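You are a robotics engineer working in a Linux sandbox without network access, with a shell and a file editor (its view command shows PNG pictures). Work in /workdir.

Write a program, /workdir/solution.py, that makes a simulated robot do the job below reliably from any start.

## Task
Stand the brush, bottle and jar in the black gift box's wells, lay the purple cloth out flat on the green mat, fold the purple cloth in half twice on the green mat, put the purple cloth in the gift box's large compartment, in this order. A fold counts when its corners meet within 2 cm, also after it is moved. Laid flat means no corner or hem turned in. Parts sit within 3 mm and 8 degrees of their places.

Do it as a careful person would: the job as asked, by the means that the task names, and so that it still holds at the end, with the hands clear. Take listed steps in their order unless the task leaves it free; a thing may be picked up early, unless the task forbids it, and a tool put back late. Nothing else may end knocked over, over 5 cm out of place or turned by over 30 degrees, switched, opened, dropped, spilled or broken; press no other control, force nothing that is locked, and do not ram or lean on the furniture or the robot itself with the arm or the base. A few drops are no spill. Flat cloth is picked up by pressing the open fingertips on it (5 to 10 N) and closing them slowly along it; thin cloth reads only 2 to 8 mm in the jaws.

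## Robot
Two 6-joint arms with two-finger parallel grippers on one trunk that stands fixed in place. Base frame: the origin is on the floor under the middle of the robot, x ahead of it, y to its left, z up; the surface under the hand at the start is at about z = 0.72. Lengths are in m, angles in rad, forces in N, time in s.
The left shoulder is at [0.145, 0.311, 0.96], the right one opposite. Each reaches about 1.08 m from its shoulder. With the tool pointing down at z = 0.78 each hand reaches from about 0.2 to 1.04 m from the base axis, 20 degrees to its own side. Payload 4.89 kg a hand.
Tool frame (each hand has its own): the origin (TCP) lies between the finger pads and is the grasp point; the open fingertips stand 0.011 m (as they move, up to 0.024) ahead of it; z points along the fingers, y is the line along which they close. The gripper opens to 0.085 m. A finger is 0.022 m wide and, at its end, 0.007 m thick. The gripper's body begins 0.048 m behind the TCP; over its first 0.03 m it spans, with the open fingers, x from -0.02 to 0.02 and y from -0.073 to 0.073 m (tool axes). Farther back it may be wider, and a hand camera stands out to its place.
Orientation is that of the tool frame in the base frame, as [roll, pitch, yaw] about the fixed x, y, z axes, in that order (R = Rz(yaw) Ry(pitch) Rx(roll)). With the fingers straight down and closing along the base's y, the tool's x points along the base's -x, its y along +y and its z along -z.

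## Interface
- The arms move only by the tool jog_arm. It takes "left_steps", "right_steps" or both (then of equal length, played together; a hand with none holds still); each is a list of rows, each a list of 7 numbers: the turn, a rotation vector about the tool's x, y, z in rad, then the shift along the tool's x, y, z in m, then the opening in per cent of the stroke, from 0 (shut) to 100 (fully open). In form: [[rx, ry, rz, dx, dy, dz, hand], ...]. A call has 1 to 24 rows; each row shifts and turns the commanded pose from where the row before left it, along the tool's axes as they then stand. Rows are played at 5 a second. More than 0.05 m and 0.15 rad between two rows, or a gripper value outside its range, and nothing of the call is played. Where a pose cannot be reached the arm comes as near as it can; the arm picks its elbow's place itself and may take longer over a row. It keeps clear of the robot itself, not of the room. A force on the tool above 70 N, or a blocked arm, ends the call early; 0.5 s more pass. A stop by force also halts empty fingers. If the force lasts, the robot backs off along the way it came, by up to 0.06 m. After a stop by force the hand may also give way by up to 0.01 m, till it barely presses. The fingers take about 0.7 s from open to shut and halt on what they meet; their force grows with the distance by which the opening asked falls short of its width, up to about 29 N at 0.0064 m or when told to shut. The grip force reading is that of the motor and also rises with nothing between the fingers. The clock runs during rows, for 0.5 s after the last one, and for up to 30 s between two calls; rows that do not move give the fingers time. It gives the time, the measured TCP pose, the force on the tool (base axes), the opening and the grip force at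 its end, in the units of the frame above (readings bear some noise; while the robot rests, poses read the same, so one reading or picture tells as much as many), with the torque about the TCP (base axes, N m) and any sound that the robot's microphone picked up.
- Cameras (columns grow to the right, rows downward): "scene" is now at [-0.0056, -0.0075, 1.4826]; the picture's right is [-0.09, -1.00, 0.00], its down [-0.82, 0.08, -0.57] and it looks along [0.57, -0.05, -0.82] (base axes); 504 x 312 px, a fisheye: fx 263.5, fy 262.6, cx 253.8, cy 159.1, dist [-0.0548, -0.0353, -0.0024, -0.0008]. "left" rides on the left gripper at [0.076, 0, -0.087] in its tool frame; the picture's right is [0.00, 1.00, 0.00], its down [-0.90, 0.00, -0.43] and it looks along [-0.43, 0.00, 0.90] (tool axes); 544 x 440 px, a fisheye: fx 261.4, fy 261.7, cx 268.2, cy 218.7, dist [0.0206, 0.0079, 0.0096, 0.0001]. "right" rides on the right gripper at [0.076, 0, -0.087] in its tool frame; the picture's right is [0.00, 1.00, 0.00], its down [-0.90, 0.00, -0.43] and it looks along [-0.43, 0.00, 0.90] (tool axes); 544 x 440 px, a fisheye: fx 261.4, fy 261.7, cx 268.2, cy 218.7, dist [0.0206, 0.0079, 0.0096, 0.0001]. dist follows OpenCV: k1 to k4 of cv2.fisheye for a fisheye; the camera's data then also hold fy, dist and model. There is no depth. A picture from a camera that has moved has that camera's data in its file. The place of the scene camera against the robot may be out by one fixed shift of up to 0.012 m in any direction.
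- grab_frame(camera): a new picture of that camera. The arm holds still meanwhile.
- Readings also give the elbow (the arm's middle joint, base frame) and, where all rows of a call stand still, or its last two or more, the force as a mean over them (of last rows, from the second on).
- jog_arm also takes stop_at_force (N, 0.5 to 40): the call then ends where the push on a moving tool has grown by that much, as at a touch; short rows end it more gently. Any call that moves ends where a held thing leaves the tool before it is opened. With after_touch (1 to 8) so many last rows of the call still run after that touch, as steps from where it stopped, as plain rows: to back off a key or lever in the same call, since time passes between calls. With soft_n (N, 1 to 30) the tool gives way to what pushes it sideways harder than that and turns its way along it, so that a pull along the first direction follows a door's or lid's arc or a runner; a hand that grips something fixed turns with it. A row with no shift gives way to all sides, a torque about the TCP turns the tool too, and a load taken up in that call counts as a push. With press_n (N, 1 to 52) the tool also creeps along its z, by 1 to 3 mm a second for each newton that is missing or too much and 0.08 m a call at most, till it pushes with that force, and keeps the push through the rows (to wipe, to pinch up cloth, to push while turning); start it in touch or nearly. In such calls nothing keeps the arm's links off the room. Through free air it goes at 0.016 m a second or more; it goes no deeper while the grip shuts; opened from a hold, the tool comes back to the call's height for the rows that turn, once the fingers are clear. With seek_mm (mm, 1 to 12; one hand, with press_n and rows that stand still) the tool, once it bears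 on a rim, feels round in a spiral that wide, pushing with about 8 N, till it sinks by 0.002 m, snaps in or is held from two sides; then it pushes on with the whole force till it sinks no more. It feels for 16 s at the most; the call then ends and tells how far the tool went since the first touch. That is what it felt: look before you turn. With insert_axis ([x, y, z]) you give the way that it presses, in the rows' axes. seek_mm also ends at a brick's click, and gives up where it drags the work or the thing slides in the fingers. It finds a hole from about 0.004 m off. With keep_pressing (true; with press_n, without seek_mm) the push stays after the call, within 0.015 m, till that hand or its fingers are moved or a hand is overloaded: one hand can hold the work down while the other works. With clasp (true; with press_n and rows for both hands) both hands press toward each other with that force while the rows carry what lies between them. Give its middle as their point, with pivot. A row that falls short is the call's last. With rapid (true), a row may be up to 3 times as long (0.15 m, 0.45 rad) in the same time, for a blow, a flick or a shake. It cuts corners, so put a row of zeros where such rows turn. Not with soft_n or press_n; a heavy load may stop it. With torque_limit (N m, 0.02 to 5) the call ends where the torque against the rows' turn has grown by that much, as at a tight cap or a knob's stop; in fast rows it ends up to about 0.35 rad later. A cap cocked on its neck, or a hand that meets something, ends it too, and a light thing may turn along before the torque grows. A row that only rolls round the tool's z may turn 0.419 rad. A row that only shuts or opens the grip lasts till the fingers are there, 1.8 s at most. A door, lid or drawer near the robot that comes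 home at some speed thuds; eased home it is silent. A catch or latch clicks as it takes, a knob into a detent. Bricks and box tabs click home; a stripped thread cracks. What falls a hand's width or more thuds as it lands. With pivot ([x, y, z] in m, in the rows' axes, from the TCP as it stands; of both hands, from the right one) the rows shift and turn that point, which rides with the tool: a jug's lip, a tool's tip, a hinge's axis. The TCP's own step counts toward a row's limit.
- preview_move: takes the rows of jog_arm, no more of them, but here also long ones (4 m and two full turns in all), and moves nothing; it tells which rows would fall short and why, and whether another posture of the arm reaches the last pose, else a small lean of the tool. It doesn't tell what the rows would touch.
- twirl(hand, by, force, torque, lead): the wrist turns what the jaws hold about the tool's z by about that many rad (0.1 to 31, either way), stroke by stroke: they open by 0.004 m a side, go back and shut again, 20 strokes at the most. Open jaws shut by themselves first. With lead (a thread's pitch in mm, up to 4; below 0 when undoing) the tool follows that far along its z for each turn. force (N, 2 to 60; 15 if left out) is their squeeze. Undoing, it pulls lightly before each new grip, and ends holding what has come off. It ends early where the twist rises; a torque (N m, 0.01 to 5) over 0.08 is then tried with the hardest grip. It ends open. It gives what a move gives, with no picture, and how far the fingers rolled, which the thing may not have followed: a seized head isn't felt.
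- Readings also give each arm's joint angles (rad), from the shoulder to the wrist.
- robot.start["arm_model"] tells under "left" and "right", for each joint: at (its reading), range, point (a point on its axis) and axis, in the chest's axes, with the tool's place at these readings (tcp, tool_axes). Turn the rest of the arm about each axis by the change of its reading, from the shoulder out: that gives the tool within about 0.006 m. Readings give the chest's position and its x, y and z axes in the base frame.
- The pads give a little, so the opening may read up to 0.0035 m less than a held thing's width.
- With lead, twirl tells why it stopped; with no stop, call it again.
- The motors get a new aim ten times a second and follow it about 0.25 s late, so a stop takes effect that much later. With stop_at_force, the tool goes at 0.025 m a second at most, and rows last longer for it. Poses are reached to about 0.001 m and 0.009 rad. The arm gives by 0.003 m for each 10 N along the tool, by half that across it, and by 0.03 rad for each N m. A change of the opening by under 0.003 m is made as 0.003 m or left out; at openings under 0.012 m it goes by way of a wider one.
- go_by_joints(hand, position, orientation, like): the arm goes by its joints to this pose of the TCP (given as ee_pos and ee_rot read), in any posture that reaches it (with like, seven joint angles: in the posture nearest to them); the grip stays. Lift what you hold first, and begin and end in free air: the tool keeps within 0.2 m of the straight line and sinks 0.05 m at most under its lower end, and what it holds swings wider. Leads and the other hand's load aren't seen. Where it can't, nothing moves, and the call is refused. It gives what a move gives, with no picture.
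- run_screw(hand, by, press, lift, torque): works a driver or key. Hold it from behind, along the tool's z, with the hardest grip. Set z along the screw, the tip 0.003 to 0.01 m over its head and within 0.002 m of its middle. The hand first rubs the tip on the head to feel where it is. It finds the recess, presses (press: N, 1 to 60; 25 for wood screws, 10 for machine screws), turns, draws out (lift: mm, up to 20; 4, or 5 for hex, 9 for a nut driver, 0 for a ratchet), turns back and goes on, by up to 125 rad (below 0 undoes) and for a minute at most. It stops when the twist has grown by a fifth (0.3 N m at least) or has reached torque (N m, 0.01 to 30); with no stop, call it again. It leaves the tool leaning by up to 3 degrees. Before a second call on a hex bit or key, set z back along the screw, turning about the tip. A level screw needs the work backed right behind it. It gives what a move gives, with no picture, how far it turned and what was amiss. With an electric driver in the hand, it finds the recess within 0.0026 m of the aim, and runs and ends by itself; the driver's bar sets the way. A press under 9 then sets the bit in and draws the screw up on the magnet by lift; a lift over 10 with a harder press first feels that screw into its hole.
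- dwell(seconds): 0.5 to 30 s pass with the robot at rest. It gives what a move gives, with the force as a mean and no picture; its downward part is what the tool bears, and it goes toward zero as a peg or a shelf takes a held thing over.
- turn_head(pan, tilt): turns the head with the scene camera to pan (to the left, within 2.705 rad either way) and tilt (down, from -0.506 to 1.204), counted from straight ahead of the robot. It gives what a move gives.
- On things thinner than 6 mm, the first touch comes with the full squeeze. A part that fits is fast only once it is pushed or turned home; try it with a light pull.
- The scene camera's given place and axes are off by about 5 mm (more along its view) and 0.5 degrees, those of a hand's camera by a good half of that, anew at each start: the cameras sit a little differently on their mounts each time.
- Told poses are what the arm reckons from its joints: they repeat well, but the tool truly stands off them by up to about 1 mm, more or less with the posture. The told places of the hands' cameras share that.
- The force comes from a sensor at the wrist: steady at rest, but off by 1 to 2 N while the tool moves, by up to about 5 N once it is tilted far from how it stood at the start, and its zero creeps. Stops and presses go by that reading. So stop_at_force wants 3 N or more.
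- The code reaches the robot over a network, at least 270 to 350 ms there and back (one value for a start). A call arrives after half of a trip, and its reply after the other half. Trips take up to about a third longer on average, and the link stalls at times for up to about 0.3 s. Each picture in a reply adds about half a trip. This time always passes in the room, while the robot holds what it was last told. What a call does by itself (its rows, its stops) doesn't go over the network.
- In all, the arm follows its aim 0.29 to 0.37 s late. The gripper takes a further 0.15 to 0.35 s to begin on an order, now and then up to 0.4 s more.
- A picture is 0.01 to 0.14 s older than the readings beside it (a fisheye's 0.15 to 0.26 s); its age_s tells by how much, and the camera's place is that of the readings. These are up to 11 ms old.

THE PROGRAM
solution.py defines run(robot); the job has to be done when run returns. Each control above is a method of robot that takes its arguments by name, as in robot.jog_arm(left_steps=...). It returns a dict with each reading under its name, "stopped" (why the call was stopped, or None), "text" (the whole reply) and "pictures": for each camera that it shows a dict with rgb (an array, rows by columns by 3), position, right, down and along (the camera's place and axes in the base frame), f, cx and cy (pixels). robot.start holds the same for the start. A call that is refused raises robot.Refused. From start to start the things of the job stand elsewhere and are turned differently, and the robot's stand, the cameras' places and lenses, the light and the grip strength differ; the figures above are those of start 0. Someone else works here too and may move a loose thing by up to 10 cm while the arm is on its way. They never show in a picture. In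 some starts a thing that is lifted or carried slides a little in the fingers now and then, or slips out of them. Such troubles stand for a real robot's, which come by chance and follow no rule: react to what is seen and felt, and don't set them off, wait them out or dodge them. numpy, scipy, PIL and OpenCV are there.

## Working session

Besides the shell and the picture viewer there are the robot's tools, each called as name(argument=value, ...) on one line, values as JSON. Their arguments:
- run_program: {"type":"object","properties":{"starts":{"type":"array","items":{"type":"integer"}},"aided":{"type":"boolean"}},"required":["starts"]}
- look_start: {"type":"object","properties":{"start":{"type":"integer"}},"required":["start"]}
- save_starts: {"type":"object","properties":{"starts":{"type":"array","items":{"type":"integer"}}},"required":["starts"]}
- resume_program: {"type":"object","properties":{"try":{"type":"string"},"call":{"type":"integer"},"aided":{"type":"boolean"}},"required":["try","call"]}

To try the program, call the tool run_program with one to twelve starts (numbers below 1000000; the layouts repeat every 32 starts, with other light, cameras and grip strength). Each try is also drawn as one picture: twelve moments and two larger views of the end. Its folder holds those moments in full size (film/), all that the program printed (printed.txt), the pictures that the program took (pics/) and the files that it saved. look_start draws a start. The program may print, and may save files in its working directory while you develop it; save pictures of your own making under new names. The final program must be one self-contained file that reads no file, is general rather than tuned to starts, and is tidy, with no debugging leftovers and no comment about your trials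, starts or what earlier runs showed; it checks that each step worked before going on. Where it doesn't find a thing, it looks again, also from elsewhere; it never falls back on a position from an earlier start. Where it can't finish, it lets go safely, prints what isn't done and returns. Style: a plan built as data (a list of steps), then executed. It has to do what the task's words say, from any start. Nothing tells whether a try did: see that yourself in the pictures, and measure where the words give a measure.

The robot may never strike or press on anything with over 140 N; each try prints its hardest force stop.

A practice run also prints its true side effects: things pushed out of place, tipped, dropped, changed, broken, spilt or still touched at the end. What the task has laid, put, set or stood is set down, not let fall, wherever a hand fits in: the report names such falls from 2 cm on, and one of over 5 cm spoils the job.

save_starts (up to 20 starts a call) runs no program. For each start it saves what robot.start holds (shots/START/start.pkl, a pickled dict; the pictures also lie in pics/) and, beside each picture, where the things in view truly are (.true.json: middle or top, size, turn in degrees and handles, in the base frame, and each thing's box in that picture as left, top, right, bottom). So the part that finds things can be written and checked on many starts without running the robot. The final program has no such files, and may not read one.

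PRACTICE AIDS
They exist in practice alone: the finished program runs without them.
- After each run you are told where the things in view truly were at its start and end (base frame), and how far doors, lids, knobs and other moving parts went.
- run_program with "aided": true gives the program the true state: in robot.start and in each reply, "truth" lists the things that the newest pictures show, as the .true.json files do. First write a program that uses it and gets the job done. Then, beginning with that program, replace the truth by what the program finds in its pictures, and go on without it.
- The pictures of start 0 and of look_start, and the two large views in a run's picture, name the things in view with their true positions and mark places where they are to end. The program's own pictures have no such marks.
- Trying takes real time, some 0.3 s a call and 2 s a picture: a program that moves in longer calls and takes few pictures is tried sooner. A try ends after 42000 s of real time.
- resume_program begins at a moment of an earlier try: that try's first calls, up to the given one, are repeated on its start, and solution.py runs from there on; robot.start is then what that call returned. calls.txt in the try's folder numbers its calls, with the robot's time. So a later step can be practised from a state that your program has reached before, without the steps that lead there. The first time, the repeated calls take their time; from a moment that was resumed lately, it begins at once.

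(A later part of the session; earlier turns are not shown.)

run_program(starts=[65,66,67,68,71,74,77,80,82,86,89,95], aided=true)

```text
start 65: the program ran to its end; ended at 1030 s after 394 calls; force stops 0; side effects: none; picture: runs/023_start65/film.png
truly, at the start (base frame, m): black gift box middle [0.748, 0.044, 0.743], turned -89.0 degrees; velvet brush middle [0.906, 0.008, 0.743], turned 154.0 degrees; cleaner bottle middle [0.889, 0.136, 0.766], turned 81.0 degrees; stylus gel jar middle [0.909, 0.203, 0.74], turned -132.0 degrees; purple cloth middle [0.528, -0.641, 0.737], its own corners [[0.635, -0.635, 0.721], [0.548, -0.647, 0.721], [0.413, -0.718, 0.721], [0.521, -0.542, 0.721]], 24% lying open; green mat top [0.76, -0.31, 0.72], turned 90.0 degrees; gift box's large compartment top [0.747, 0.089, 0.732], turned -89.0 degrees; paperback book middle [0.528, 0.58, 0.93], turned 90.0 degrees; paperback book middle [0.533, 0.582, 0.906], turned 94.0 degrees; paperback book middle [0.528, 0.577, 0.879], turned 91.0 degrees; paperback book middle [0.528, 0.578, 0.852], turned 91.0 degrees; orange t-shirt middle [0.459, 0.302, 0.752], its own corners (two of the hem, then the upper outer ends) [[0.455, 0.381, 0.721], [0.463, 0.309, 0.721], [0.361, 0.253, 0.721], [0.536, 0.357, 0.721]], the middle of its top edge [0.437, 0.218, 0.725], 20% lying open
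truly, at the end (base frame, m): black gift box middle [0.753, 0.047, 0.743], turned -92.0 degrees; velvet brush middle [0.783, -0.05, 0.751], turned -92.0 degrees; cleaner bottle middle [0.69, -0.025, 0.774], turned 73.0 degrees; stylus gel jar middle [0.689, -0.07, 0.748], turned 134.0 degrees; purple cloth middle [0.513, -0.361, 0.723], its own corners [[0.644, -0.209, 0.729], [0.387, -0.238, 0.728], [0.374, -0.5, 0.723], [0.66, -0.5, 0.721]], 92% lying open; green mat top [0.76, -0.31, 0.72], turned 90.0 degrees; gift box's large compartment top [0.755, 0.092, 0.732], turned -92.0 degrees
stand the brush in its well: the fingers met something on the way to the brush

start 66: the program ran to its end; ended at 962 s after 379 calls; force stops 0; side effects: none; picture: runs/023_start66/film.png
truly, at the start (base frame, m): black gift box middle [0.751, 0.199, 0.743], turned -89.0 degrees; velvet brush middle [0.921, -0.079, 0.743], turned -91.0 degrees; cleaner bottle middle [0.915, 0.138, 0.766], turned 170.0 degrees; stylus gel jar middle [0.907, 0.207, 0.74], turned 146.0 degrees; purple cloth middle [0.583, -0.651, 0.74], its own corners [[0.691, -0.626, 0.721], [0.602, -0.651, 0.721], [0.52, -0.732, 0.721], [0.613, -0.59, 0.75]], 18% lying open; green mat top [0.81, -0.31, 0.72], turned 90.0 degrees; gift box's large compartment top [0.751, 0.244, 0.732], turned -89.0 degrees; orange t-shirt middle [0.509, 0.302, 0.752], its own corners (two of the hem, then the upper outer ends) [[0.505, 0.381, 0.721], [0.513, 0.309, 0.721], [0.411, 0.253, 0.721], [0.586, 0.357, 0.721]], the middle of its top edge [0.487, 0.218, 0.725], 20% lying open; paperback book middle [0.578, 0.58, 0.93], turned 90.0 degrees
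truly, at the end (base frame, m): black gift box middle [0.751, 0.199, 0.743], turned -89.0 degrees; velvet brush middle [0.786, 0.104, 0.751], turned -90.0 degrees; cleaner bottle middle [0.692, 0.125, 0.774], turned 166.0 degrees; stylus gel jar middle [0.693, 0.078, 0.748], turned 58.0 degrees; purple cloth middle [0.502, -0.348, 0.723], its own corners [[0.649, -0.489, 0.721], [0.634, -0.206, 0.733], [0.356, -0.21, 0.723], [0.381, -0.484, 0.729]], 93% lying open; green mat top [0.81, -0.31, 0.72], turned 90.0 degrees; recorder leaflet middle [0.351, -0.455, 0.527], turned 90.0 degrees; carton leaflet middle [0.351, 0.105, 0.553], turned 90.0 degrees

start 67: the program ran to its end; ended at 1233 s after 496 calls; force stops 0; side effects: none; picture: runs/023_start67/film.png
truly, at the start (base frame, m): black gift box middle [0.723, 0.077, 0.743], turned 97.0 degrees; velvet brush middle [0.894, 0.087, 0.743], turned -68.0 degrees; cleaner bottle middle [0.876, -0.115, 0.736], turned 7.0 degrees; stylus gel jar middle [0.877, 0.161, 0.74], turned -37.0 degrees; purple cloth middle [0.559, -0.629, 0.741], its own corners [[0.664, -0.627, 0.725], [0.551, -0.63, 0.721], [0.482, -0.718, 0.721], [0.586, -0.542, 0.73]], 20% lying open; green mat top [0.76, -0.31, 0.72], turned 90.0 degrees; gift box's large compartment top [0.728, 0.032, 0.732], turned 97.0 degrees; orange t-shirt middle [0.459, 0.302, 0.752], its own corners (two of the hem, then the upper outer ends) [[0.455, 0.381, 0.721], [0.463, 0.309, 0.721], [0.361, 0.253, 0.721], [0.536, 0.357, 0.721]], the middle of its top edge [0.437, 0.218, 0.725], 20% lying open; care set board middle [0.777, 0.084, 0.724], turned 97.0 degrees
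truly, at the end (base frame, m): black gift box middle [0.717, 0.098, 0.743], turned 99.0 degrees; velvet brush middle [0.669, 0.185, 0.751], turned -81.0 degrees; cleaner bottle middle [0.764, 0.179, 0.774], turned 57.0 degrees; stylus gel jar middle [0.757, 0.225, 0.748], turned -101.0 degrees; purple cloth middle [0.76, 0.062, 0.751], its own corners [[0.769, 0.014, 0.733], [0.692, -0.006, 0.745], [0.817, -0.006, 0.739], [0.793, 0.021, 0.733]], 26% lying open; green mat top [0.76, -0.31, 0.72], turned 90.0 degrees; gift box's large compartment top [0.724, 0.053, 0.732], turned 99.0 degrees; care set board middle [0.777, 0.084, 0.724], turned 97.0 degrees; orange t-shirt middle [0.459, 0.302, 0.752], its own corners (two of the hem, then the upper outer ends) [[0.455, 0.381, 0.721], [0.463, 0.309, 0.721], [0.361, 0.253, 0.721], [0.536, 0.357, 0.721]], the middle of its top edge [0.437, 0.218, 0.725], 20% lying open
even up the layers of the purple cloth: the fingers missed the purple cloth
put the purple cloth in the large compartment: the fingers caught only the outer layer of the purple cloth
put the purple cloth in the large compartment: the purple cloth does not lie wholly in the compartment

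start 68: the program ran to its end; ended at 970 s after 375 calls; force stops 1, the hardest at 70 N; side effects: none; picture: runs/023_start68/film.png
truly, at the start (base frame, m): black gift box middle [0.513, -0.368, 0.743], turned -93.0 degrees; velvet brush middle [0.376, -0.25, 0.743], turned -173.0 degrees; cleaner bottle middle [0.329, -0.432, 0.766], turned 108.0 degrees; stylus gel jar middle [0.341, -0.353, 0.74], turned 72.0 degrees; purple cloth middle [0.636, 0.308, 0.742], its own corners [[0.543, 0.268, 0.721], [0.634, 0.323, 0.721], [0.65, 0.391, 0.722], [0.638, 0.231, 0.721]], 21% lying open; green mat top [0.44, 0.01, 0.72], turned -90.0 degrees; gift box's large compartment top [0.515, -0.323, 0.732], turned -93.0 degrees; care set board middle [0.458, -0.366, 0.724], turned -93.0 degrees
truly, at the end (base frame, m): black gift box middle [0.513, -0.368, 0.743], turned -93.0 degrees; velvet brush middle [0.542, -0.465, 0.751], turned 88.0 degrees; cleaner bottle middle [0.449, -0.44, 0.774], turned 108.0 degrees; stylus gel jar middle [0.447, -0.486, 0.748], turned -26.0 degrees; purple cloth middle [0.528, -0.325, 0.736], its own corners [[0.605, -0.266, 0.743], [0.607, -0.266, 0.737], [0.605, -0.263, 0.737], [0.598, -0.261, 0.735]], 26% lying open; green mat top [0.44, 0.01, 0.72], turned -90.0 degrees; gift box's large compartment top [0.515, -0.323, 0.732], turned -93.0 degrees
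truly, parts that move: white carton back bottom flap turns from 90 (shut) to 0 (open) degrees: 0 at the start, 0 to 0 on the way, 0 at the end; white carton front bottom flap turns from 90 (shut) to 0 (open) degrees: 0 at the start, 0 to 0 on the way, 0 at the end; white carton left bottom flap turns from 90 (shut) to 0 (open) degrees: 0 at the start, 0 to 0 on the way, 0 at the end
stand the jar in its well: the fingers missed the jar

start 71: the program ran to its end; ended at 908 s after 377 calls; force stops 0; side effects: none; picture: runs/023_start71/film.png
truly, at the start (base frame, m): black gift box middle [0.51, -0.369, 0.743], turned -85.0 degrees; velvet brush middle [0.334, -0.25, 0.743], turned 12.0 degrees; cleaner bottle middle [0.374, -0.368, 0.766], turned 177.0 degrees; stylus gel jar middle [0.368, -0.494, 0.74], turned -48.0 degrees; purple cloth middle [0.645, 0.309, 0.744], its own corners [[0.517, 0.266, 0.731], [0.661, 0.278, 0.721], [0.695, 0.431, 0.723], [0.653, 0.242, 0.721]], 18% lying open; green mat top [0.44, 0.01, 0.72], turned -90.0 degrees; gift box's large compartment top [0.506, -0.324, 0.732], turned -85.0 degrees; orange t-shirt middle [0.74, -0.602, 0.752], its own corners (two of the hem, then the upper outer ends) [[0.745, -0.681, 0.721], [0.737, -0.609, 0.721], [0.839, -0.553, 0.721], [0.664, -0.657, 0.721]], the middle of its top edge [0.763, -0.519, 0.725], 20% lying open; care set board middle [0.456, -0.374, 0.724], turned -85.0 degrees
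truly, at the end (base frame, m): black gift box middle [0.51, -0.369, 0.743], turned -85.0 degrees; cleaner bottle middle [0.457, -0.447, 0.774], turned 174.0 degrees; stylus gel jar middle [0.462, -0.495, 0.748], turned -84.0 degrees; purple cloth middle [0.469, 0.003, 0.723], its own corners [[0.32, 0.146, 0.725], [0.584, 0.117, 0.721], [0.614, -0.14, 0.721], [0.334, -0.148, 0.721]], 95% lying open; green mat top [0.44, 0.01, 0.72], turned -90.0 degrees; care set board middle [0.456, -0.374, 0.724], turned -85.0 degrees; white carton back bottom flap middle [0.294, -0.205, 0.431], turned to 0.0 degrees (shut 90.0, open 0.0); white carton front bottom flap middle [0.294, -0.055, 0.422], turned to 0.0 degrees (shut 90.0, open 0.0); white carton left bottom flap middle [0.298, -0.02, 0.428], turned to 0.0 degrees (shut 90.0, open 0.0)
truly, parts that move: white carton back bottom flap turns from 90 (shut) to 0 (open) degrees: 0 at the start, 0 to 0 on the way, 0 at the end; white carton front bottom flap turns from 90 (shut) to 0 (open) degrees: 0 at the start, 0 to 0 on the way, 0 at the end; white carton left bottom flap turns from 90 (shut) to 0 (open) degrees: 0 at the start, 0 to 0 on the way, 0 at the end

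start 74: the program ran to its end; ended at 994 s after 394 calls; force stops 0; side effects: none; picture: runs/023_start74/film.png
truly, at the start (base frame, m): black gift box middle [0.69, 0.172, 0.743], turned -87.0 degrees; velvet brush middle [0.903, 0.105, 0.743], turned -180.0 degrees; cleaner bottle middle [0.899, -0.031, 0.736], turned -2.0 degrees; stylus gel jar middle [0.859, 0.244, 0.74], turned 88.0 degrees; purple cloth middle [0.564, -0.538, 0.742], its own corners [[0.654, -0.496, 0.721], [0.551, -0.524, 0.721], [0.49, -0.629, 0.721], [0.544, -0.448, 0.725]], 19% lying open; green mat top [0.76, -0.21, 0.72], turned 90.0 degrees; gift box's large compartment top [0.688, 0.217, 0.732], turned -87.0 degrees; orange t-shirt middle [0.459, 0.402, 0.752], its own corners (two of the hem, then the upper outer ends) [[0.455, 0.481, 0.721], [0.463, 0.409, 0.721], [0.361, 0.353, 0.721], [0.536, 0.457, 0.721]], the middle of its top edge [0.437, 0.318, 0.725], 20% lying open; care set board middle [0.785, 0.18, 0.724], turned 90.0 degrees
truly, at the end (base frame, m): black gift box middle [0.693, 0.172, 0.743], turned -90.0 degrees; velvet brush middle [0.727, 0.077, 0.751], turned -89.0 degrees; cleaner bottle middle [0.634, 0.098, 0.774], turned 167.0 degrees; stylus gel jar middle [0.633, 0.052, 0.748], turned -4.0 degrees; purple cloth middle [0.704, 0.219, 0.736], its own corners [[0.771, 0.153, 0.754], [0.777, 0.154, 0.735], [0.775, 0.151, 0.734], [0.771, 0.15, 0.733]], 27% lying open; green mat top [0.76, -0.21, 0.72], turned 90.0 degrees; gift box's large compartment top [0.693, 0.217, 0.732], turned -90.0 degrees; paperback book middle [0.528, 0.68, 0.93], turned 90.0 degrees; paperback book middle [0.533, 0.682, 0.906], turned 94.0 degrees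; paperback book middle [0.528, 0.677, 0.879], turned 91.0 degrees; paperback book middle [0.528, 0.678, 0.852], turned 91.0 degrees; orange t-shirt middle [0.459, 0.402, 0.752], its own corners (two of the hem, then the upper outer ends) [[0.455, 0.481, 0.721], [0.463, 0.409, 0.721], [0.361, 0.353, 0.721], [0.536, 0.457, 0.721]], the middle of its top edge [0.437, 0.318, 0.725], 20% lying open

start 77: the program ran to its end; ended at 1060 s after 428 calls; force stops 0; side effects: none; picture: runs/023_start77/film.png
truly, at the start (base frame, m): black gift box middle [0.537, -0.314, 0.743], turned 160.0 degrees; velvet brush middle [0.337, -0.295, 0.743], turned -2.0 degrees; cleaner bottle middle [0.332, -0.415, 0.766], turned -92.0 degrees; stylus gel jar middle [0.367, -0.489, 0.74], turned -63.0 degrees; purple cloth middle [0.73, 0.31, 0.741], its own corners [[0.623, 0.308, 0.726], [0.736, 0.311, 0.721], [0.825, 0.399, 0.724], [0.692, 0.253, 0.721]], 19% lying open; green mat top [0.44, 0.01, 0.72], turned -90.0 degrees; gift box's large compartment top [0.579, -0.329, 0.732], turned 160.0 degrees; care set board middle [0.452, -0.374, 0.724], turned -92.0 degrees; orange t-shirt middle [0.741, -0.602, 0.752], its own corners (two of the hem, then the upper outer ends) [[0.745, -0.681, 0.721], [0.737, -0.609, 0.721], [0.839, -0.553, 0.721], [0.664, -0.657, 0.721]], the middle of its top edge [0.763, -0.518, 0.725], 20% lying open
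truly, at the end (base frame, m): black gift box middle [0.536, -0.313, 0.743], turned 160.0 degrees; velvet brush middle [0.436, -0.313, 0.751], turned 160.0 degrees; cleaner bottle middle [0.487, -0.231, 0.774], turned -73.0 degrees; stylus gel jar middle [0.444, -0.216, 0.748], turned -37.0 degrees; purple cloth middle [0.584, -0.334, 0.737], its own corners [[0.676, -0.304, 0.741], [0.676, -0.301, 0.741], [0.667, -0.289, 0.733], [0.67, -0.298, 0.745]], 27% lying open; green mat top [0.44, 0.01, 0.72], turned -90.0 degrees; gift box's large compartment top [0.578, -0.329, 0.732], turned 160.0 degrees
truly, parts that move: white carton back bottom flap turns from 90 (shut) to 0 (open) degrees: 0 at the start, 0 to 0 on the way, 0 at the end; white carton front bottom flap turns from 90 (shut) to 0 (open) degrees: 0 at the start, 0 to 0 on the way, 0 at the end; white carton left bottom flap turns from 90 (shut) to 0 (open) degrees: 0 at the start, 0 to 0 on the way, 0 at the end
stand the brush in its well: the fingers met something on the way to the brush

start 80: the program ran to its end; ended at 1324 s after 512 calls; force stops 0; side effects: none; picture: runs/023_start80/film.png
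truly, at the start (base frame, m): black gift box middle [0.723, -0.01, 0.743], turned 82.0 degrees; velvet brush middle [0.87, -0.178, 0.743], turned -118.0 degrees; cleaner bottle middle [0.918, 0.026, 0.766], turned 174.0 degrees; stylus gel jar middle [0.91, 0.099, 0.74], turned 37.0 degrees; purple cloth middle [0.451, -0.755, 0.737], its own corners [[0.579, -0.744, 0.722], [0.472, -0.747, 0.721], [0.356, -0.854, 0.721], [0.448, -0.664, 0.721]], 30% lying open; green mat top [0.76, -0.41, 0.72], turned 90.0 degrees; gift box's large compartment top [0.717, -0.054, 0.732], turned 82.0 degrees; paperback book middle [0.528, 0.48, 0.93], turned 90.0 degrees; paperback book middle [0.533, 0.482, 0.906], turned 94.0 degrees; paperback book middle [0.528, 0.477, 0.879], turned 91.0 degrees; paperback book middle [0.528, 0.478, 0.852], turned 91.0 degrees; orange t-shirt middle [0.459, 0.202, 0.752], its own corners (two of the hem, then the upper outer ends) [[0.455, 0.281, 0.721], [0.463, 0.209, 0.721], [0.361, 0.153, 0.721], [0.536, 0.257, 0.721]], the middle of its top edge [0.437, 0.118, 0.725], 20% lying open
truly, at the end (base frame, m): black gift box middle [0.723, -0.01, 0.743], turned 82.0 degrees; velvet brush middle [0.703, 0.089, 0.751], turned 83.0 degrees; cleaner bottle middle [0.794, 0.056, 0.774], turned -170.0 degrees; purple cloth middle [0.468, -0.428, 0.722], its own corners [[0.615, -0.575, 0.721], [0.33, -0.579, 0.721], [0.323, -0.283, 0.724], [0.607, -0.281, 0.723]], 99% lying open; green mat top [0.76, -0.41, 0.72], turned 90.0 degrees; gift box's large compartment top [0.717, -0.054, 0.732], turned 82.0 degrees
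stand the brush in its well: it slipped from the fingers
stand the jar in its well: it slipped from the fingers
stand the jar in its well: the fingers missed the jar

start 82: the program ran to its end; ended at 900 s after 355 calls; force stops 0; side effects: none; picture: runs/023_start82/film.png
truly, at the start (base frame, m): black gift box middle [0.522, -0.355, 0.743], turned -106.0 degrees; velvet brush middle [0.369, -0.202, 0.741], turned -16.0 degrees; cleaner bottle middle [0.311, -0.378, 0.766], turned -75.0 degrees; stylus gel jar middle [0.377, -0.499, 0.74], turned -5.0 degrees; purple cloth middle [0.687, 0.319, 0.741], its own corners [[0.58, 0.342, 0.722], [0.698, 0.325, 0.721], [0.783, 0.397, 0.721], [0.638, 0.29, 0.729]], 20% lying open; green mat top [0.44, 0.01, 0.72], turned -90.0 degrees; gift box's large compartment top [0.535, -0.311, 0.732], turned -106.0 degrees; care set board middle [0.436, -0.403, 0.724], turned -106.0 degrees; orange t-shirt middle [0.741, -0.602, 0.752], its own corners (two of the hem, then the upper outer ends) [[0.745, -0.681, 0.721], [0.737, -0.609, 0.721], [0.839, -0.553, 0.721], [0.664, -0.657, 0.721]], the middle of its top edge [0.763, -0.518, 0.725], 20% lying open
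truly, at the end (base frame, m): black gift box middle [0.526, -0.36, 0.743], turned -108.0 degrees; cleaner bottle middle [0.445, -0.411, 0.774], turned -79.0 degrees; stylus gel jar middle [0.431, -0.454, 0.748], turned -27.0 degrees; purple cloth middle [0.456, 0.051, 0.722], its own corners [[0.594, 0.201, 0.722], [0.316, 0.195, 0.724], [0.321, -0.094, 0.73], [0.578, -0.074, 0.741]], 96% lying open; green mat top [0.44, 0.01, 0.72], turned -90.0 degrees; care set board middle [0.436, -0.403, 0.724], turned -106.0 degrees; white carton left bottom flap middle [0.298, -0.02, 0.428], turned to 0.0 degrees (shut 90.0, open 0.0); white carton front bottom flap middle [0.294, -0.055, 0.422], turned to 0.0 degrees (shut 90.0, open 0.0); white carton back bottom flap middle [0.294, -0.205, 0.431], turned to 0.0 degrees (shut 90.0, open 0.0)
truly, parts that move: white carton back bottom flap turns from 90 (shut) to 0 (open) degrees: 0 at the start, 0 to 0 on the way, 0 at the end; white carton front bottom flap turns from 90 (shut) to 0 (open) degrees: 0 at the start, 0 to 0 on the way, 0 at the end; white carton left bottom flap turns from 90 (shut) to 0 (open) degrees: 0 at the start, 0 to 0 on the way, 0 at the end

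start 86: the program ran to its end; ended at 939 s after 363 calls; force stops 0; side effects: none; picture: runs/023_start86/film.png
truly, at the start (base frame, m): black gift box middle [0.693, 0.252, 0.743], turned 88.0 degrees; velvet brush middle [0.86, 0.132, 0.743], turned -149.0 degrees; cleaner bottle middle [0.8, 0.035, 0.766], turned 155.0 degrees; stylus gel jar middle [0.86, 0.286, 0.74], turned -165.0 degrees; purple cloth middle [0.476, -0.531, 0.739], its own corners [[0.596, -0.531, 0.725], [0.491, -0.549, 0.721], [0.415, -0.623, 0.729], [0.527, -0.482, 0.722]], 22% lying open; green mat top [0.76, -0.21, 0.72], turned 90.0 degrees; gift box's large compartment top [0.691, 0.207, 0.732], turned 88.0 degrees; care set board middle [0.755, 0.186, 0.724], turned 88.0 degrees; orange t-shirt middle [0.459, 0.402, 0.752], its own corners (two of the hem, then the upper outer ends) [[0.455, 0.481, 0.721], [0.463, 0.409, 0.721], [0.361, 0.353, 0.721], [0.536, 0.457, 0.721]], the middle of its top edge [0.437, 0.318, 0.725], 20% lying open
truly, at the end (base frame, m): black gift box middle [0.691, 0.254, 0.743], turned 85.0 degrees; velvet brush middle [0.666, 0.351, 0.751], turned -95.0 degrees; purple cloth middle [0.464, -0.238, 0.722], its own corners [[0.321, -0.089, 0.721], [0.336, -0.371, 0.721], [0.614, -0.384, 0.721], [0.554, -0.157, 0.721]], 95% lying open; green mat top [0.76, -0.21, 0.72], turned 90.0 degrees; gift box's large compartment top [0.688, 0.21, 0.732], turned 85.0 degrees; recorder leaflet middle [0.301, -0.355, 0.527], turned 90.0 degrees; carton leaflet middle [0.301, 0.205, 0.553], turned 90.0 degrees

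start 89: the program ran to its end; ended at 1047 s after 431 calls; force stops 0; side effects: none; picture: runs/023_start89/film.png
truly, at the start (base frame, m): black gift box middle [0.492, -0.672, 0.743], turned 102.0 degrees; velvet brush middle [0.357, -0.424, 0.743], turned -135.0 degrees; cleaner bottle middle [0.308, -0.692, 0.766], turned 123.0 degrees; stylus gel jar middle [0.33, -0.549, 0.74], turned 147.0 degrees; purple cloth middle [0.672, 0.102, 0.74], its own corners [[0.561, 0.078, 0.721], [0.658, 0.106, 0.721], [0.776, 0.203, 0.721], [0.645, 0.035, 0.743]], 21% lying open; green mat top [0.44, -0.19, 0.72], turned -90.0 degrees; gift box's large compartment top [0.501, -0.716, 0.732], turned 102.0 degrees; care set board middle [0.44, -0.572, 0.724], turned -92.0 degrees
truly, at the end (base frame, m): black gift box middle [0.491, -0.672, 0.743], turned 102.0 degrees; velvet brush middle [0.438, -0.587, 0.751], turned -78.0 degrees; cleaner bottle middle [0.534, -0.587, 0.774], turned 160.0 degrees; stylus gel jar middle [0.524, -0.541, 0.748], turned 105.0 degrees; purple cloth middle [0.466, -0.161, 0.723], its own corners [[0.619, -0.024, 0.726], [0.346, -0.012, 0.736], [0.328, -0.298, 0.722], [0.587, -0.299, 0.721]], 94% lying open; green mat top [0.44, -0.19, 0.72], turned -90.0 degrees; care set board middle [0.44, -0.572, 0.724], turned -92.0 degrees; white carton left bottom flap middle [0.298, -0.22, 0.428], turned to 0.0 degrees (shut 90.0, open 0.0); white carton front bottom flap middle [0.294, -0.255, 0.422], turned to 0.0 degrees (shut 90.0, open 0.0); white carton back bottom flap middle [0.294, -0.405, 0.431], turned to 0.0 degrees (shut 90.0, open 0.0)
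truly, parts that move: white carton left bottom flap turns from 90 (shut) to 0 (open) degrees: 0 at the start, 0 to 0 on the way, 0 at the end; white carton back bottom flap turns from 90 (shut) to 0 (open) degrees: 0 at the start, 0 to 0 on the way, 0 at the end; white carton front bottom flap turns from 90 (shut) to 0 (open) degrees: 0 at the start, 0 to 0 on the way, 0 at the end

start 95: the program ran to its end; ended at 905 s after 363 calls; force stops 0; side effects: none; picture: runs/023_start95/film.png
truly, at the start (base frame, m): black gift box middle [0.901, -0.123, 0.743], turned -118.0 degrees; velvet brush middle [0.649, -0.219, 0.742], turned 34.0 degrees; cleaner bottle middle [0.752, -0.344, 0.766], turned -13.0 degrees; stylus gel jar middle [0.849, -0.429, 0.74], turned -45.0 degrees; purple cloth middle [0.527, 0.383, 0.739], its own corners [[0.468, 0.293, 0.721], [0.519, 0.368, 0.721], [0.529, 0.518, 0.721], [0.539, 0.314, 0.745]], 19% lying open; green mat top [0.587, 0.035, 0.72], turned -45.0 degrees; gift box's large compartment top [0.922, -0.083, 0.732], turned -118.0 degrees; care set board middle [0.845, -0.258, 0.724], turned -45.0 degrees
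truly, at the end (base frame, m): black gift box middle [0.901, -0.123, 0.743], turned -118.0 degrees; velvet brush middle [0.885, -0.223, 0.751], turned 61.0 degrees; cleaner bottle middle [0.812, -0.16, 0.774], turned -2.0 degrees; stylus gel jar middle [0.79, -0.201, 0.748], turned 31.0 degrees; purple cloth middle [0.952, -0.03, 0.746], its own corners [[0.888, 0.046, 0.722], [0.984, 0.048, 0.729], [0.868, -0.011, 0.738], [1.05, -0.018, 0.756]], 32% lying open; green mat top [0.587, 0.035, 0.72], turned -45.0 degrees; gift box's large compartment top [0.922, -0.084, 0.732], turned -118.0 degrees
truly, parts that move: white carton left bottom flap turns from 90 (shut) to 0 (open) degrees: 0 at the start, 0 to 0 on the way, 0 at the end; white carton back bottom flap turns from 90 (shut) to 0 (open) degrees: 0 at the start, 0 to 0 on the way, 0 at the end
put the purple cloth in the large compartment: the fingers missed the purple cloth
put the purple cloth in the large compartment: the purple cloth does not lie wholly in the compartment
```

```bash
cd /workdir; for s in 67 68 74 77 95; do echo == $s; grep "STEP fold\|reaches\|FOLDED\|TROUBLE\|pinched3\|take fold\|stopped" runs/023_start$s/log.txt | cut -c1-170; done
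```

```text
== 67
 188.9 stopped stopped in row 3 (left hand): it sank and bears again, or is held from two sides; the commanded pose is now the measured one
stopped in row 3 (left hand): it sank and bears again, or is held from two sides; the commanded pose is now the measured one
 587.3 TROUBLE the purple cloth slipped from the fingers
 856.7 STEP fold the purple cloth in half 0 real 4351
 866.9      take fold 0.046 (7, 0.026, 0.0045) 0.42
 897.8      reaches [129. 126. 131. 131.]
 932.1 FOLDED1 [(4, [-3, 2, 1]), (13, [-5, 10, 7])]
 932.1 STEP fold the purple cloth in half again 0 real 4742
 932.1      take fold 0.045 (12, 0.026, 0.0084) 0.7
 969.2      reaches [131. 127. 129. 138.]
1001.6 FOLDED2 104 [[20, 50, 1], [11, 38, 6], [-36, -36, 4], [5, -52, 1]]
1032.0 TROUBLE the fingers missed the purple cloth
1045.8 FOLDED2 104 [[28, 46, 1], [17, 36, 5], [-42, -30, 4], [-3, -53, 1]]
1065.5      pinched3 v 120 [0.002] [[-72, 92, -21], [-83, 82, -16], [-142, 15, -18], [-103, -7, -21]]
1091.2 FOLDED2 130 [[22, 37, 1], [56, 32, 10], [-59, 4, 1], [-19, -73, 1]]
1141.8      pinched3 v 131 [0.0016] [[-38, 76, -22], [-9, 58, -14], [-128, 78, -22], [-117, -10, -22]]
1147.6 TROUBLE the fingers caught only the outer layer of the purple cloth
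1174.8 FOLDED2 128 [[35, 26, 1], [64, 8, 10], [-55, 27, 1], [-44, -60, 1]]
1189.7      pinched3 v 138 [0.002] [[-27, 74, -20], [-16, 51, -2], [-118, 77, -22], [-105, -12, -22]]
1223.4 FOLDED2 125 [[-3, -8, 13], [77, 0, 25], [-47, 19, 19], [-27, -11, 13]]
1232.6 TROUBLE the purple cloth does not lie wholly in the compartment
== 68
 303.6 TROUBLE the fingers missed the jar
 305.4 stopped stopped in row 5 (right hand): the force on the tool passed its limit at 70 N (the readings are from after the stop); the commande
 544.0 stopped stopped in row 1 (left hand): the held thing left the tool; the commanded pose is now the measured one
 691.4 STEP fold the purple cloth in half 0 real 3579
 707.6      take fold 0.046 (7, 0.026, 0.0045) 0.17
 745.6      reaches [133. 131. 130. 129.]
 779.2 FOLDED1 [(5, [2, 4, 3]), (9, [-3, 8, 1])]
 779.2 STEP fold the purple cloth in half again 0 real 4126
 779.2      take fold 0.045 (12, 0.021, 0.0084) 0.64
 818.0      reaches [134. 121. 126. 136.]
 852.2 FOLDED2 23 [[-1, 1, 12], [-7, 2, 2], [-5, 2, 1], [14, -6, 5]]
 906.7      pinched3 v 107 [0.0032] [[-133, -69, -10], [-138, -67, -19], [-136, -67, -20], [-118, -77, -16]]
 936.8 FOLDED2 12 [[-1, 2, 23], [-3, 2, 17], [-1, -1, 17], [6, -3, 15]]
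== 74
 685.5 stopped stopped in row 1 (left hand): the held thing left the tool; the commanded pose is now the measured one
 701.1 STEP fold the purple cloth in half 0 real 3021
 711.8      take fold 0.046 (7, 0.026, 0.0045) 0.33
 738.1 stopped stopped in row 7 (right hand): the held thing left the tool; the commanded pose is now the measured one
 739.6      reaches [132. 127. 131. 131.]
 775.2 FOLDED1 [(18, [3, -1, 18]), (12, [-6, -6, 8])]
 775.2 STEP fold the purple cloth in half again 0 real 3453
 775.2      take fold 0.045 (12, 0.026, 0.0084) 0.69
 803.8      reaches [130. 131. 130. 140.]
 837.2 FOLDED2 22 [[3, 1, 21], [-5, -2, 2], [-4, -3, 1], [7, 4, 1]]
 863.8      pinched3 v 104 [0.0032] [[-126, 75, 0], [-133, 72, -19], [-132, 71, -20], [-121, 76, -20]]
 889.9 FOLDED2 22 [[2, 1, 22], [-5, -3, 2], [-4, -2, 1], [6, 5, 1]]
 936.3      pinched3 v 115 [0.0032] [[-127, 72, 1], [-134, 70, -18], [-133, 71, -19], [-123, 76, -19]]
 963.7 FOLDED2 21 [[2, -1, 34], [-4, -2, 15], [-1, 1, 14], [3, 2, 13]]
== 77
 146.3 TROUBLE the fingers met something on the way to the brush
 768.6 STEP fold the purple cloth in half 0 real 4020
 779.7      take fold 0.046 (7, 0.026, 0.0045) 0.18
 811.8      reaches [133. 128. 128. 126.]
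 841.2 FOLDED1 [(9, [6, 2, -7]), (12, [6, -2, -10])]
 841.2 STEP fold the purple cloth in half again 0 real 4469
 841.2      take fold 0.045 (12, 0.021, 0.0084) 0.65
 870.5      reaches [130. 135. 132. 131.]
 903.8 FOLDED2 16 [[-4, 4, 8], [-4, 4, 6], [6, -6, 1], [2, -2, 13]]
 930.0      pinched3 v 109 [0.0036] [[-133, -65, -12], [-133, -65, -14], [-123, -76, -19], [-126, -72, -7]]
 956.1 FOLDED2 19 [[-6, 5, 7], [-3, 2, 7], [7, -8, 1], [1, 1, 13]]
1001.8      pinched3 v 120 [0.0053] [[-138, -63, -13], [-135, -66, -13], [-126, -76, -19], [-131, -67, -7]]
1030.2 FOLDED2 19 [[-6, 4, 21], [-5, 2, 21], [8, -7, 13], [2, 1, 25]]
== 95
 555.5 STEP fold the purple cloth in half 0 real 2463
 567.8      take fold 0.046 (7, 0.026, 0.0045) 0.19
 599.8      reaches [128. 130. 135. 118.]
 629.1 FOLDED1 [(43, [39, -18, -1]), (23, [-3, -23, 0])]
 629.1 STEP fold the purple cloth in half again 0 real 2914
 629.1      take fold 0.045 (12, 0.026, 0.0084) 0.65
 661.3      reaches [132. 135. 130. 128.]
 696.7 FOLDED2 180 [[-26, 91, 1], [40, -76, 1], [16, -60, 1], [-31, 44, 1]]
 745.8 TROUBLE the fingers missed the purple cloth
 782.4 FOLDED2 181 [[-45, 87, 1], [49, -68, 1], [31, -57, 1], [-36, 39, 1]]
 803.7      pinched3 v 101 [0.0023] [[-150, 43, -21], [-48, -106, -21], [-63, -95, -21], [-138, -5, -21]]
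 834.0 FOLDED2 183 [[2, -66, 2], [-45, 17, 9], [62, -57, 18], [-19, 106, 36]]
 850.2 TROUBLE the purple cloth does not lie wholly in the compartment
 904.0 TROUBLE the purple cloth is not in sight
```

```bash
cd /workdir; for s in 65 66 71 80 82 86 89; do echo == $s; awk '/STEP lay/{f=1} f' runs/023_start$s/log.txt | grep "^ *[0-9.]* \(heap\|kite\|hem\|rough\|TROUBLE\)\|crimp\|iron \|slide\| seen" | awk '{ if ($2=="seen") printf("(%s f%s) ", $3, $NF); else if ($2=="TROUBLE") printf("[%s] ", $0); else if ($2=="rough") printf("r"); else printf("%s@%d", $2, $1) }'; echo; done
```

```text
== 65
heap@455(0.23 f237.6) kite@486(0.28 f264.1) hem@547(0.42 f300.2) hem@600(0.78 f79.3) [ 628.4 TROUBLE it slipped from the fingers] heap@657(0.44 f269.3) kite@694(0.42 f133.2) hem@743(0.56 f114.3) [ 764.1 TROUBLE the arms would get in each other's way] heap@780(0.54 f115.0) kite@812(0.39 f283.3) hem@862(0.53 f204.6) hem@924(0.62 f197.0) hem@979(0.83 f87.9) 
== 66
heap@355(0.18 f280.2) kite@388(0.32 f255.1) hem@438(0.41 f244.8) hem@495(0.57 f116.6) hem@551(0.83 f73.5) r(0.98 f25.8) slide@608r(1.0 f12.9) iron@646r(0.99 f10.7) hem@683(0.99 f10.7) r(1.0 f7.9) iron@740r(0.98 f20.8) iron@778r(0.98 f16.5) heap@811(0.98 f16.5) kite@846(0.45 f259.7) hem@901(0.7 f152.9) 
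== 71
heap@326(0.16 f280.1) kite@357(0.29 f238.9) hem@405(0.31 f274.5) hem@451(0.45 f272.7) hem@514(0.82 f66.6) hem@561(0.96 f40.1) hem@610(0.95 f41.3) hem@658(0.9 f77.0) hem@719(0.97 f38.2) hem@768(0.98 f36.2) hem@817(0.97 f37.5) hem@865(0.99 f35.8) 
== 80
heap@773(0.31 f274.7) kite@805(0.36 f272.5) hem@854(0.35 f270.9) hem@927(0.78 f71.5) [ 938.2 TROUBLE an arm was held up on its way] hem@951(0.78 f74.6) hem@1005(0.98 f49.3) hem@1058(1.0 f57.8) hem@1113(0.99 f40.7) hem@1167(0.96 f61.9) hem@1221(0.98 f59.8) hem@1276(1.0 f62.1) 
== 82
heap@349(0.2 f187.7) kite@381(0.27 f282.1) hem@428(0.65 f145.3) hem@478(0.93 f41.6) hem@532(0.98 f31.9) hem@595(0.94 f34.2) hem@644(0.99 f30.4) hem@705(0.98 f32.0) hem@757(0.99 f30.0) hem@807(1.0 f30.0) hem@857(0.99 f32.1) 
== 86
heap@394(0.22 f204.5) kite@426(0.33 f203.4) hem@475(0.45 f278.3) hem@527(0.82 f77.6) r(0.98 f18.3) iron@585r(1.0 f11.9) hem@616(1.0 f11.9) r(1.0 f17.5) iron@671r(1.0 f17.4) iron@707r(1.01 f18.0) heap@743(1.01 f18.0) kite@782(0.33 f278.4) hem@835(0.65 f134.0) hem@892(0.99 f83.4) 
== 89
heap@328(0.21 f278.1) kite@370(0.24 f282.0) hem@416(0.31 f280.0) heap@466(0.33 f270.0) kite@505(0.27 f272.2) hem@555(0.4 f197.4) heap@605(0.41 f239.3) kite@638(0.32 f282.0) hem@690(0.72 f94.2) hem@746(0.94 f29.3) r(1.02 f20.0) slide@797r(1.01 f17.7) iron@829r(1.02 f19.5) iron@859r(1.01 f17.9) iron@889r(1.01 f17.7) crimp@924r(1.02 f17.5) iron@963r(1.02 f17.7) hem@993(1.02 f17.7) 
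```

```bash
cd /workdir; cat dev/grid.py; FLOW=1 python dev/grid.py 023 170 'heap|kite|hem|rough' 71,80,82,86
```

```text
"""grid.py RUNPREFIX CELL [pattern] : one row per start of the debug pictures"""
import sys,glob,re,os
from PIL import Image, ImageDraw
pre,cell=sys.argv[1],int(sys.argv[2]); pat=sys.argv[3] if len(sys.argv)>3 else ''
only=sys.argv[4].split(',') if len(sys.argv)>4 else None
runs=sorted(glob.glob(f'/workdir/runs/{pre}_*'),key=lambda r:int(re.findall(r'start(\d+)',r)[0]))
if only: runs=[r for r in runs if re.findall(r'start(\d+)',r)[0] in only]
rows=[[(re.findall(r'start(\d+)',r)[0],f) for f in sorted(glob.glob(r+'/d/*.png')) if re.search(pat,os.path.basename(f))] for r in runs]
maxc=2000//cell
if max(map(len,rows))>maxc or max(map(len,rows))*2<=maxc or os.environ.get('FLOW'):
    flat=[x for r in rows for x in r]; rows=[flat[i:i+maxc] for i in range(0,len(flat),maxc)]
W=Image.new('RGB',(cell*max(map(len,rows)),cell*len(rows)))
for i,r in enumerate(rows):
    for j,(s,f) in enumerate(r):
        im=Image.open(f).convert('RGB'); im.thumbnail((cell,cell),Image.LANCZOS) if max(im.size)>=cell else None
        if max(im.size)<cell: k=cell/max(im.size); im=im.resize((int(im.width*k),int(im.height*k)),Image.LANCZOS)
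        ImageDraw.Draw(im).text((2,2),s+':'+os.path.basename(f)[:-4],fill=(255,255,0))
        W.paste(im,(j*cell,i*cell))
W.save('/workdir/v/a.png'); print(W.size)
(1870, 850)
```

View /workdir/v/a.png

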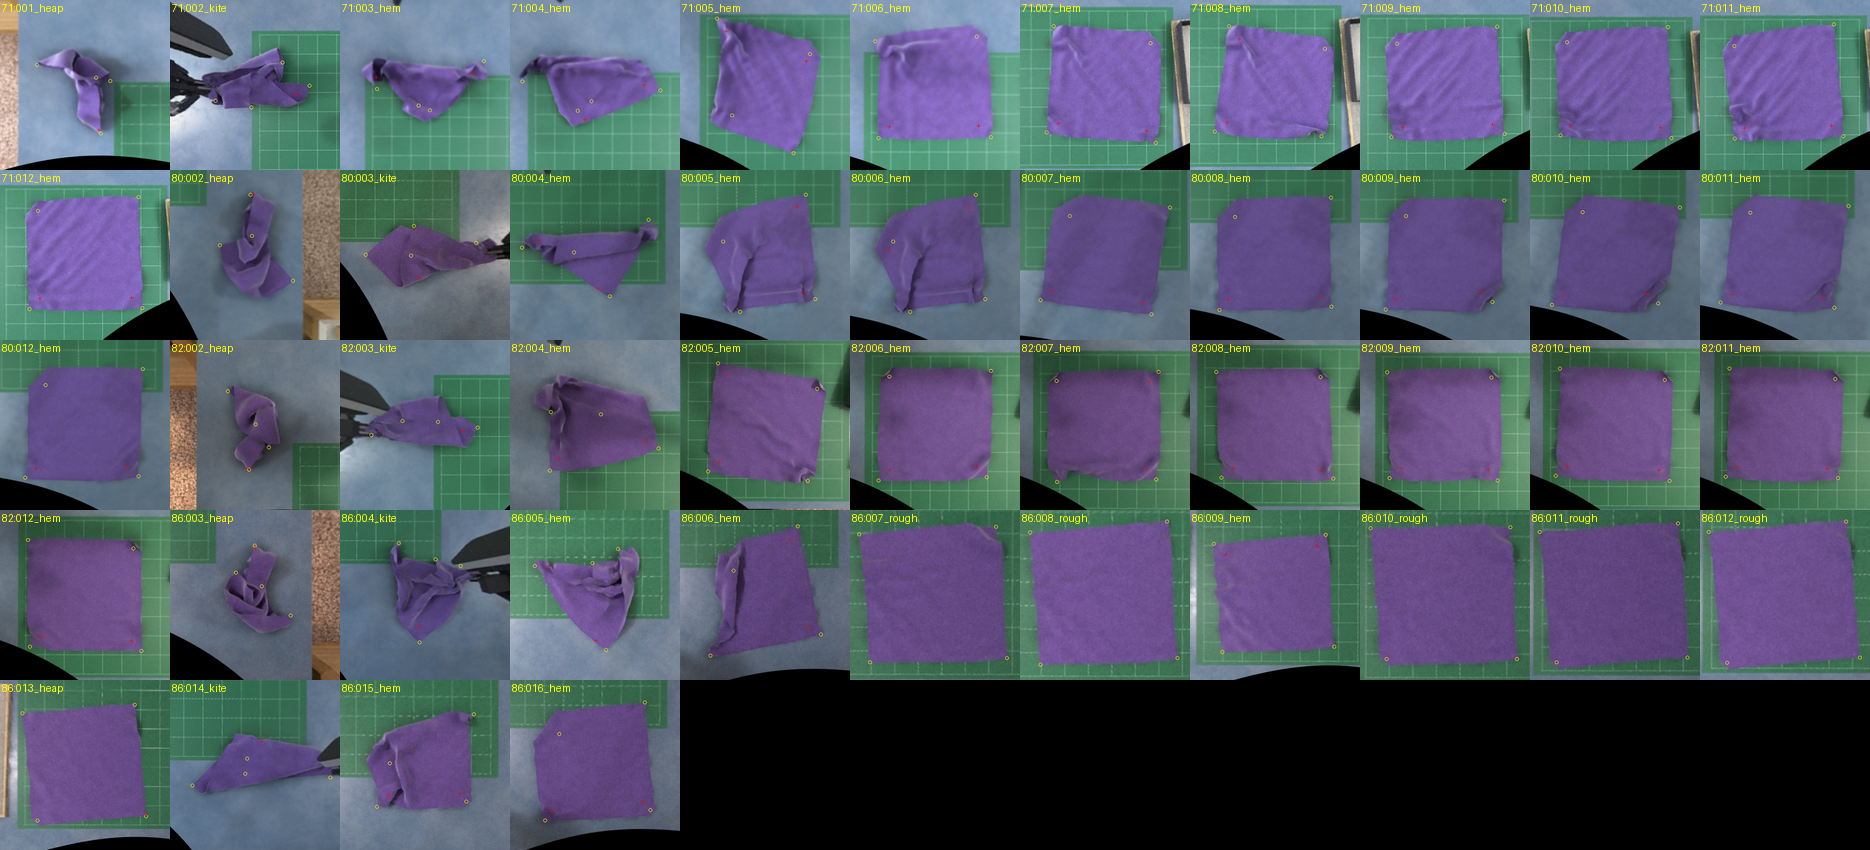

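```bash
cd /workdir; FLOW=1 python dev/grid.py 023 166 'heap|kite|hem|rough|flat' 65,66,89,67,68,74,77,95; for s in 71 80; do echo == $s; awk '/STEP lay/{f=1} f' runs/023_start$s/log.txt | grep "heap\|kite v\|hem v\|taut\|span\|nip \|unpinch" | head -34 | cut -c1-200; done
```

```text
(1992, 1328)
== 71
 326.1 heap v 54 open 0.18 top 86 sides [145 157 194 138] dg [243  37] [[77, -256, 11], [221, -268, 1], [255, -421, 3], [213, -232, 1]]
 341.6      nip [('left', [-1.13, 0.01, 0.0], 0.0053, 5.4)]
 357.9 kite v 55 open 0.3 top 40 sides [ 95 161  93 201] dg [247 142] [[27, -314, 6], [10, -221, 1], [66, -70, 3], [126, -140, 18]]
 373.1      nip [('right', [0.57, -0.01, 0.0], 0.0024, 35.5)]
 381.1      span 0.189 0.275
 381.1      taut left opening 0.0056 [[-30, -11, -11], [-13, -140, -111]]
 381.1      taut right opening 0.0024 [[9, -19, -22], [-11, 135, -112]]
 396.6      unpinch [('left', array([-1. , -0.9,  1.3]), np.float64(0.0075)), ('right', array([0.3, 0. , 1. ]), np.float64(0.0042))]
 405.2 hem v 57 open 0.33 top 38 sides [148 189 204 118] dg [287  33] [[173, -189, 19], [118, -52, 10], [245, 88, 1], [130, -81, 1]]
 422.0      nip [('left', [-0.37, 0.0, 0.01], 0.0072, 6.6), ('right', [0.89, -0.0, 0.0], 0.0032, 6.1)]
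 428.2      span 0.214 0.257
 428.2      taut left opening 0.0072 [[-33, 30, 5], [-12, -138, -88]]
 428.2      taut right opening 0.0036 [[-8, -55, -38], [-12, 118, -87]]
 443.6      unpinch [('left', array([-0.7, -0.2,  0.8]), np.float64(0.0051)), ('right', array([ 0.4, -0.1,  0.2]), np.float64(0.003))]
 451.4 hem v 59 open 0.46 top 32 sides [187 180 220 163] dg [358  44] [[185, -234, 24], [134, -55, 6], [162, 123, 1], [110, -91, 1]]
 471.7      nip [('left', [0.34, 0.0, -0.0], 0.0029, 4.9), ('right', [2.77, -0.01, 0.0], 0.0, 29.1)]
 483.1      nip [('right', [2.77, 0.0, 0.0], 0.0024, 5.8)]
 489.7      span 0.152 0.183
 489.7      taut left opening 0.0029 [[-5, -46, -30], [-14, -177, -6]]
 489.7      taut right opening 0.0024 [[-14, 6, -6], [-5, 137, -30]]
 505.1      unpinch [('left', array([-0.9, -1.1,  4.3]), np.float64(0.0019)), ('right', array([2.2, 1.1, 7.8]), np.float64(0.0011))]
 514.8 hem v 61 open 0.81 top 24 sides [258 260 186 254] dg [401 257] [[198, -176, 8], [107, 65, 2], [-150, 23, 1], [-53, -136, 1]]
 532.7      nip [('left', [-0.99, 0.0, -0.01], 0.0019, 35.4), ('right', [0.31, 0.0, 0.0], 0.0024, 35.1)]
 538.8      span 0.181 0.215
 538.8      taut left opening 0.0019 [[-1, 20, -4], [17, -203, -21]]
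 538.8      taut right opening 0.0024 [[18, 12, -21], [-50, -63, -203]]
 554.0      unpinch [('left', array([-0.9, -0.4,  0.5]), np.float64(0.007)), ('right', array([0.2, 0.5, 0.8]), np.float64(0.0032))]
 561.8 hem v 63 open 0.93 top 21 sides [263 263 291 251] dg [389 366] [[238, -191, 1], [250, 72, 1], [-10, 109, 1], [-13, -182, 1]]
 581.1      nip [('left', [0.78, -0.0, 0.0], 0.0029, 4.7), ('right', [2.31, -0.0, 0.0], 0.0019, 35.8)]
 586.1      span 0.196 0.209
 586.1      taut left opening 0.0029 [[-7, 3, -19], [-32, -221, -10]]
 586.1      taut right opening 0.0019 [[-31, -12, -9], [-6, 212, -18]]
 598.3      unpinch [('left', array([ 0.3, -1.3,  3.3]), np.float64(0.002)), ('right', array([1.2, 0.8, 4.6]), np.float64(0.0024))]
 610.5 hem v 66 open 0.93 top 14 sides [254 258 283 276] dg [400 355] [[158, -90, 2], [114, 160, 1], [-144, 173, 1], [-117, -109, 1]]
== 80
 773.1 heap v 105 open 0.3 top 52 sides [107 158 211 153] dg [249  86] [[-179, -334, 2], [-286, -337, 1], [-402, -444, 1], [-310, -254, 1]]
 788.4      nip [('right', [-1.08, 0.0, -0.0], 0.004, 2.7)]
 805.8 kite v 106 open 0.35 top 42 sides [172 117 145 168] dg [288  79] [[-212, -263, 10], [-245, -94, 1], [-242, 23, 1], [-168, -101, 16]]
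 821.4      nip [('left', [-0.21, 0.43, -0.15], 0.0021, 25.8)]
 828.8      span 0.231 0.294
 828.8      taut left opening 0.0023 [[-17, 15, -14], [4, -108, -62]]
 828.8      taut right opening 0.0032 [[26, 14, -20], [-5, 103, -155]]
 844.9      unpinch [('left', array([-0.8,  0.1, -0.4]), np.float64(0.0098)), ('right', array([-0.2, -0.8,  0.6]), np.float64(0.0071))]
 854.8 hem v 108 open 0.38 top 46 sides [222 260 136 210] dg [336 146] [[-42, -175, 1], [-240, -74, 1], [-114, 153, 5], [-126, 18, 1]]
 875.0      nip [('left', [0.02, 0.26, -0.04], 0.0027, 25.5), ('right', [-0.57, 0.01, -0.01], 0.0, 21.2)]
 892.2      nip [('right', [-0.57, 0.02, -0.01], 0.0044, 3.5)]
 898.8      span 0.177 0.196
 898.8      taut left opening 0.0023 [[-17, -23, -10], [-28, -14, -171]]
 898.8      taut right opening 0.0027 [[1, -10, -16], [-19, 172, -8]]
 915.9      unpinch [('left', array([ 0.3, -0.3, -0.4]), np.float64(0.0048)), ('right', array([0.5, 0.2, 0.1]), np.float64(0.0039))]
 927.5 hem v 110 open 0.76 top 29 sides [272 197 187 246] dg [347 281] [[-124, -129, 4], [-395, -153, 1], [-427, 41, 6], [-245, 85, 1]]
 951.1 hem v 111 open 0.76 top 29 sides [272 197 187 246] dg [347 281] [[-124, -129, 4], [-395, -153, 1], [-427, 41, 6], [-245, 85, 1]]
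 972.2      nip [('left', [-0.15, 0.08, -0.01], 0.0023, 26.4), ('right', [1.13, 0.04, 0.08], 0.0023, 25.6)]
 978.8      span 0.192 0.23
 978.8      taut left opening 0.0023 [[26, -21, -35], [-29, 65, -175]]
 978.8      taut right opening 0.0023 [[1, -18, -11], [24, 209, -31]]
 994.9      unpinch [('left', array([-1.1, -2.4,  1.3]), np.float64(0.004)), ('right', array([-0.5,  1.3,  5.2]), np.float64(0.0022))]
1005.1 hem v 113 open 0.95 top 13 sides [280 290 230 260] dg [412 331] [[-46, -173, 3], [-322, -126, 1], [-285, 162, 5], [-68, 86, 1]]
1026.4      nip [('left', [-2.51, 0.0, 0.0], 0.0023, 25.5), ('right', [-0.88, -0.0, 0.0], 0.0023, 25.6)]
1031.6      span 0.198 0.215
1031.6      taut left opening 0.0023 [[-4, -1, -6], [-3, 15, -214]]
1031.6      taut right opening 0.0023 [[-7, -9, -17], [-3, 214, -3]]
1047.6      unpinch [('left', array([-0.6, -0.8,  0.3]), np.float64(0.0032)), ('right', array([1.3, 0.3, 1.6]), np.float64(0.0021))]
1058.7 hem v 115 open 0.95 top 11 sides [282 290 244 254] dg [410 341] [[-143, -166, 4], [-425, -167, 1], [-434, 123, 5], [-193, 83, 1]]
1080.1      nip [('left', [-2.35, -0.0, 0.0], 0.0023, 26.1), ('right', [-0.73, 0.0, -0.0], 0.0023, 26.3)]
1085.8      span 0.2 0.222
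1085.8      taut left opening 0.0023 [[-4, -7, -18], [-7, -8, -222]]
1085.8      taut right opening 0.0023 [[-9, -9, -17], [-6, 215, -15]]
1102.1      unpinch [('left', array([ 0.8, -0.9,  2.4]), np.float64(0.0029)), ('right', array([1.6, 3.1, 8.9]), np.float64(0.0018))]
```

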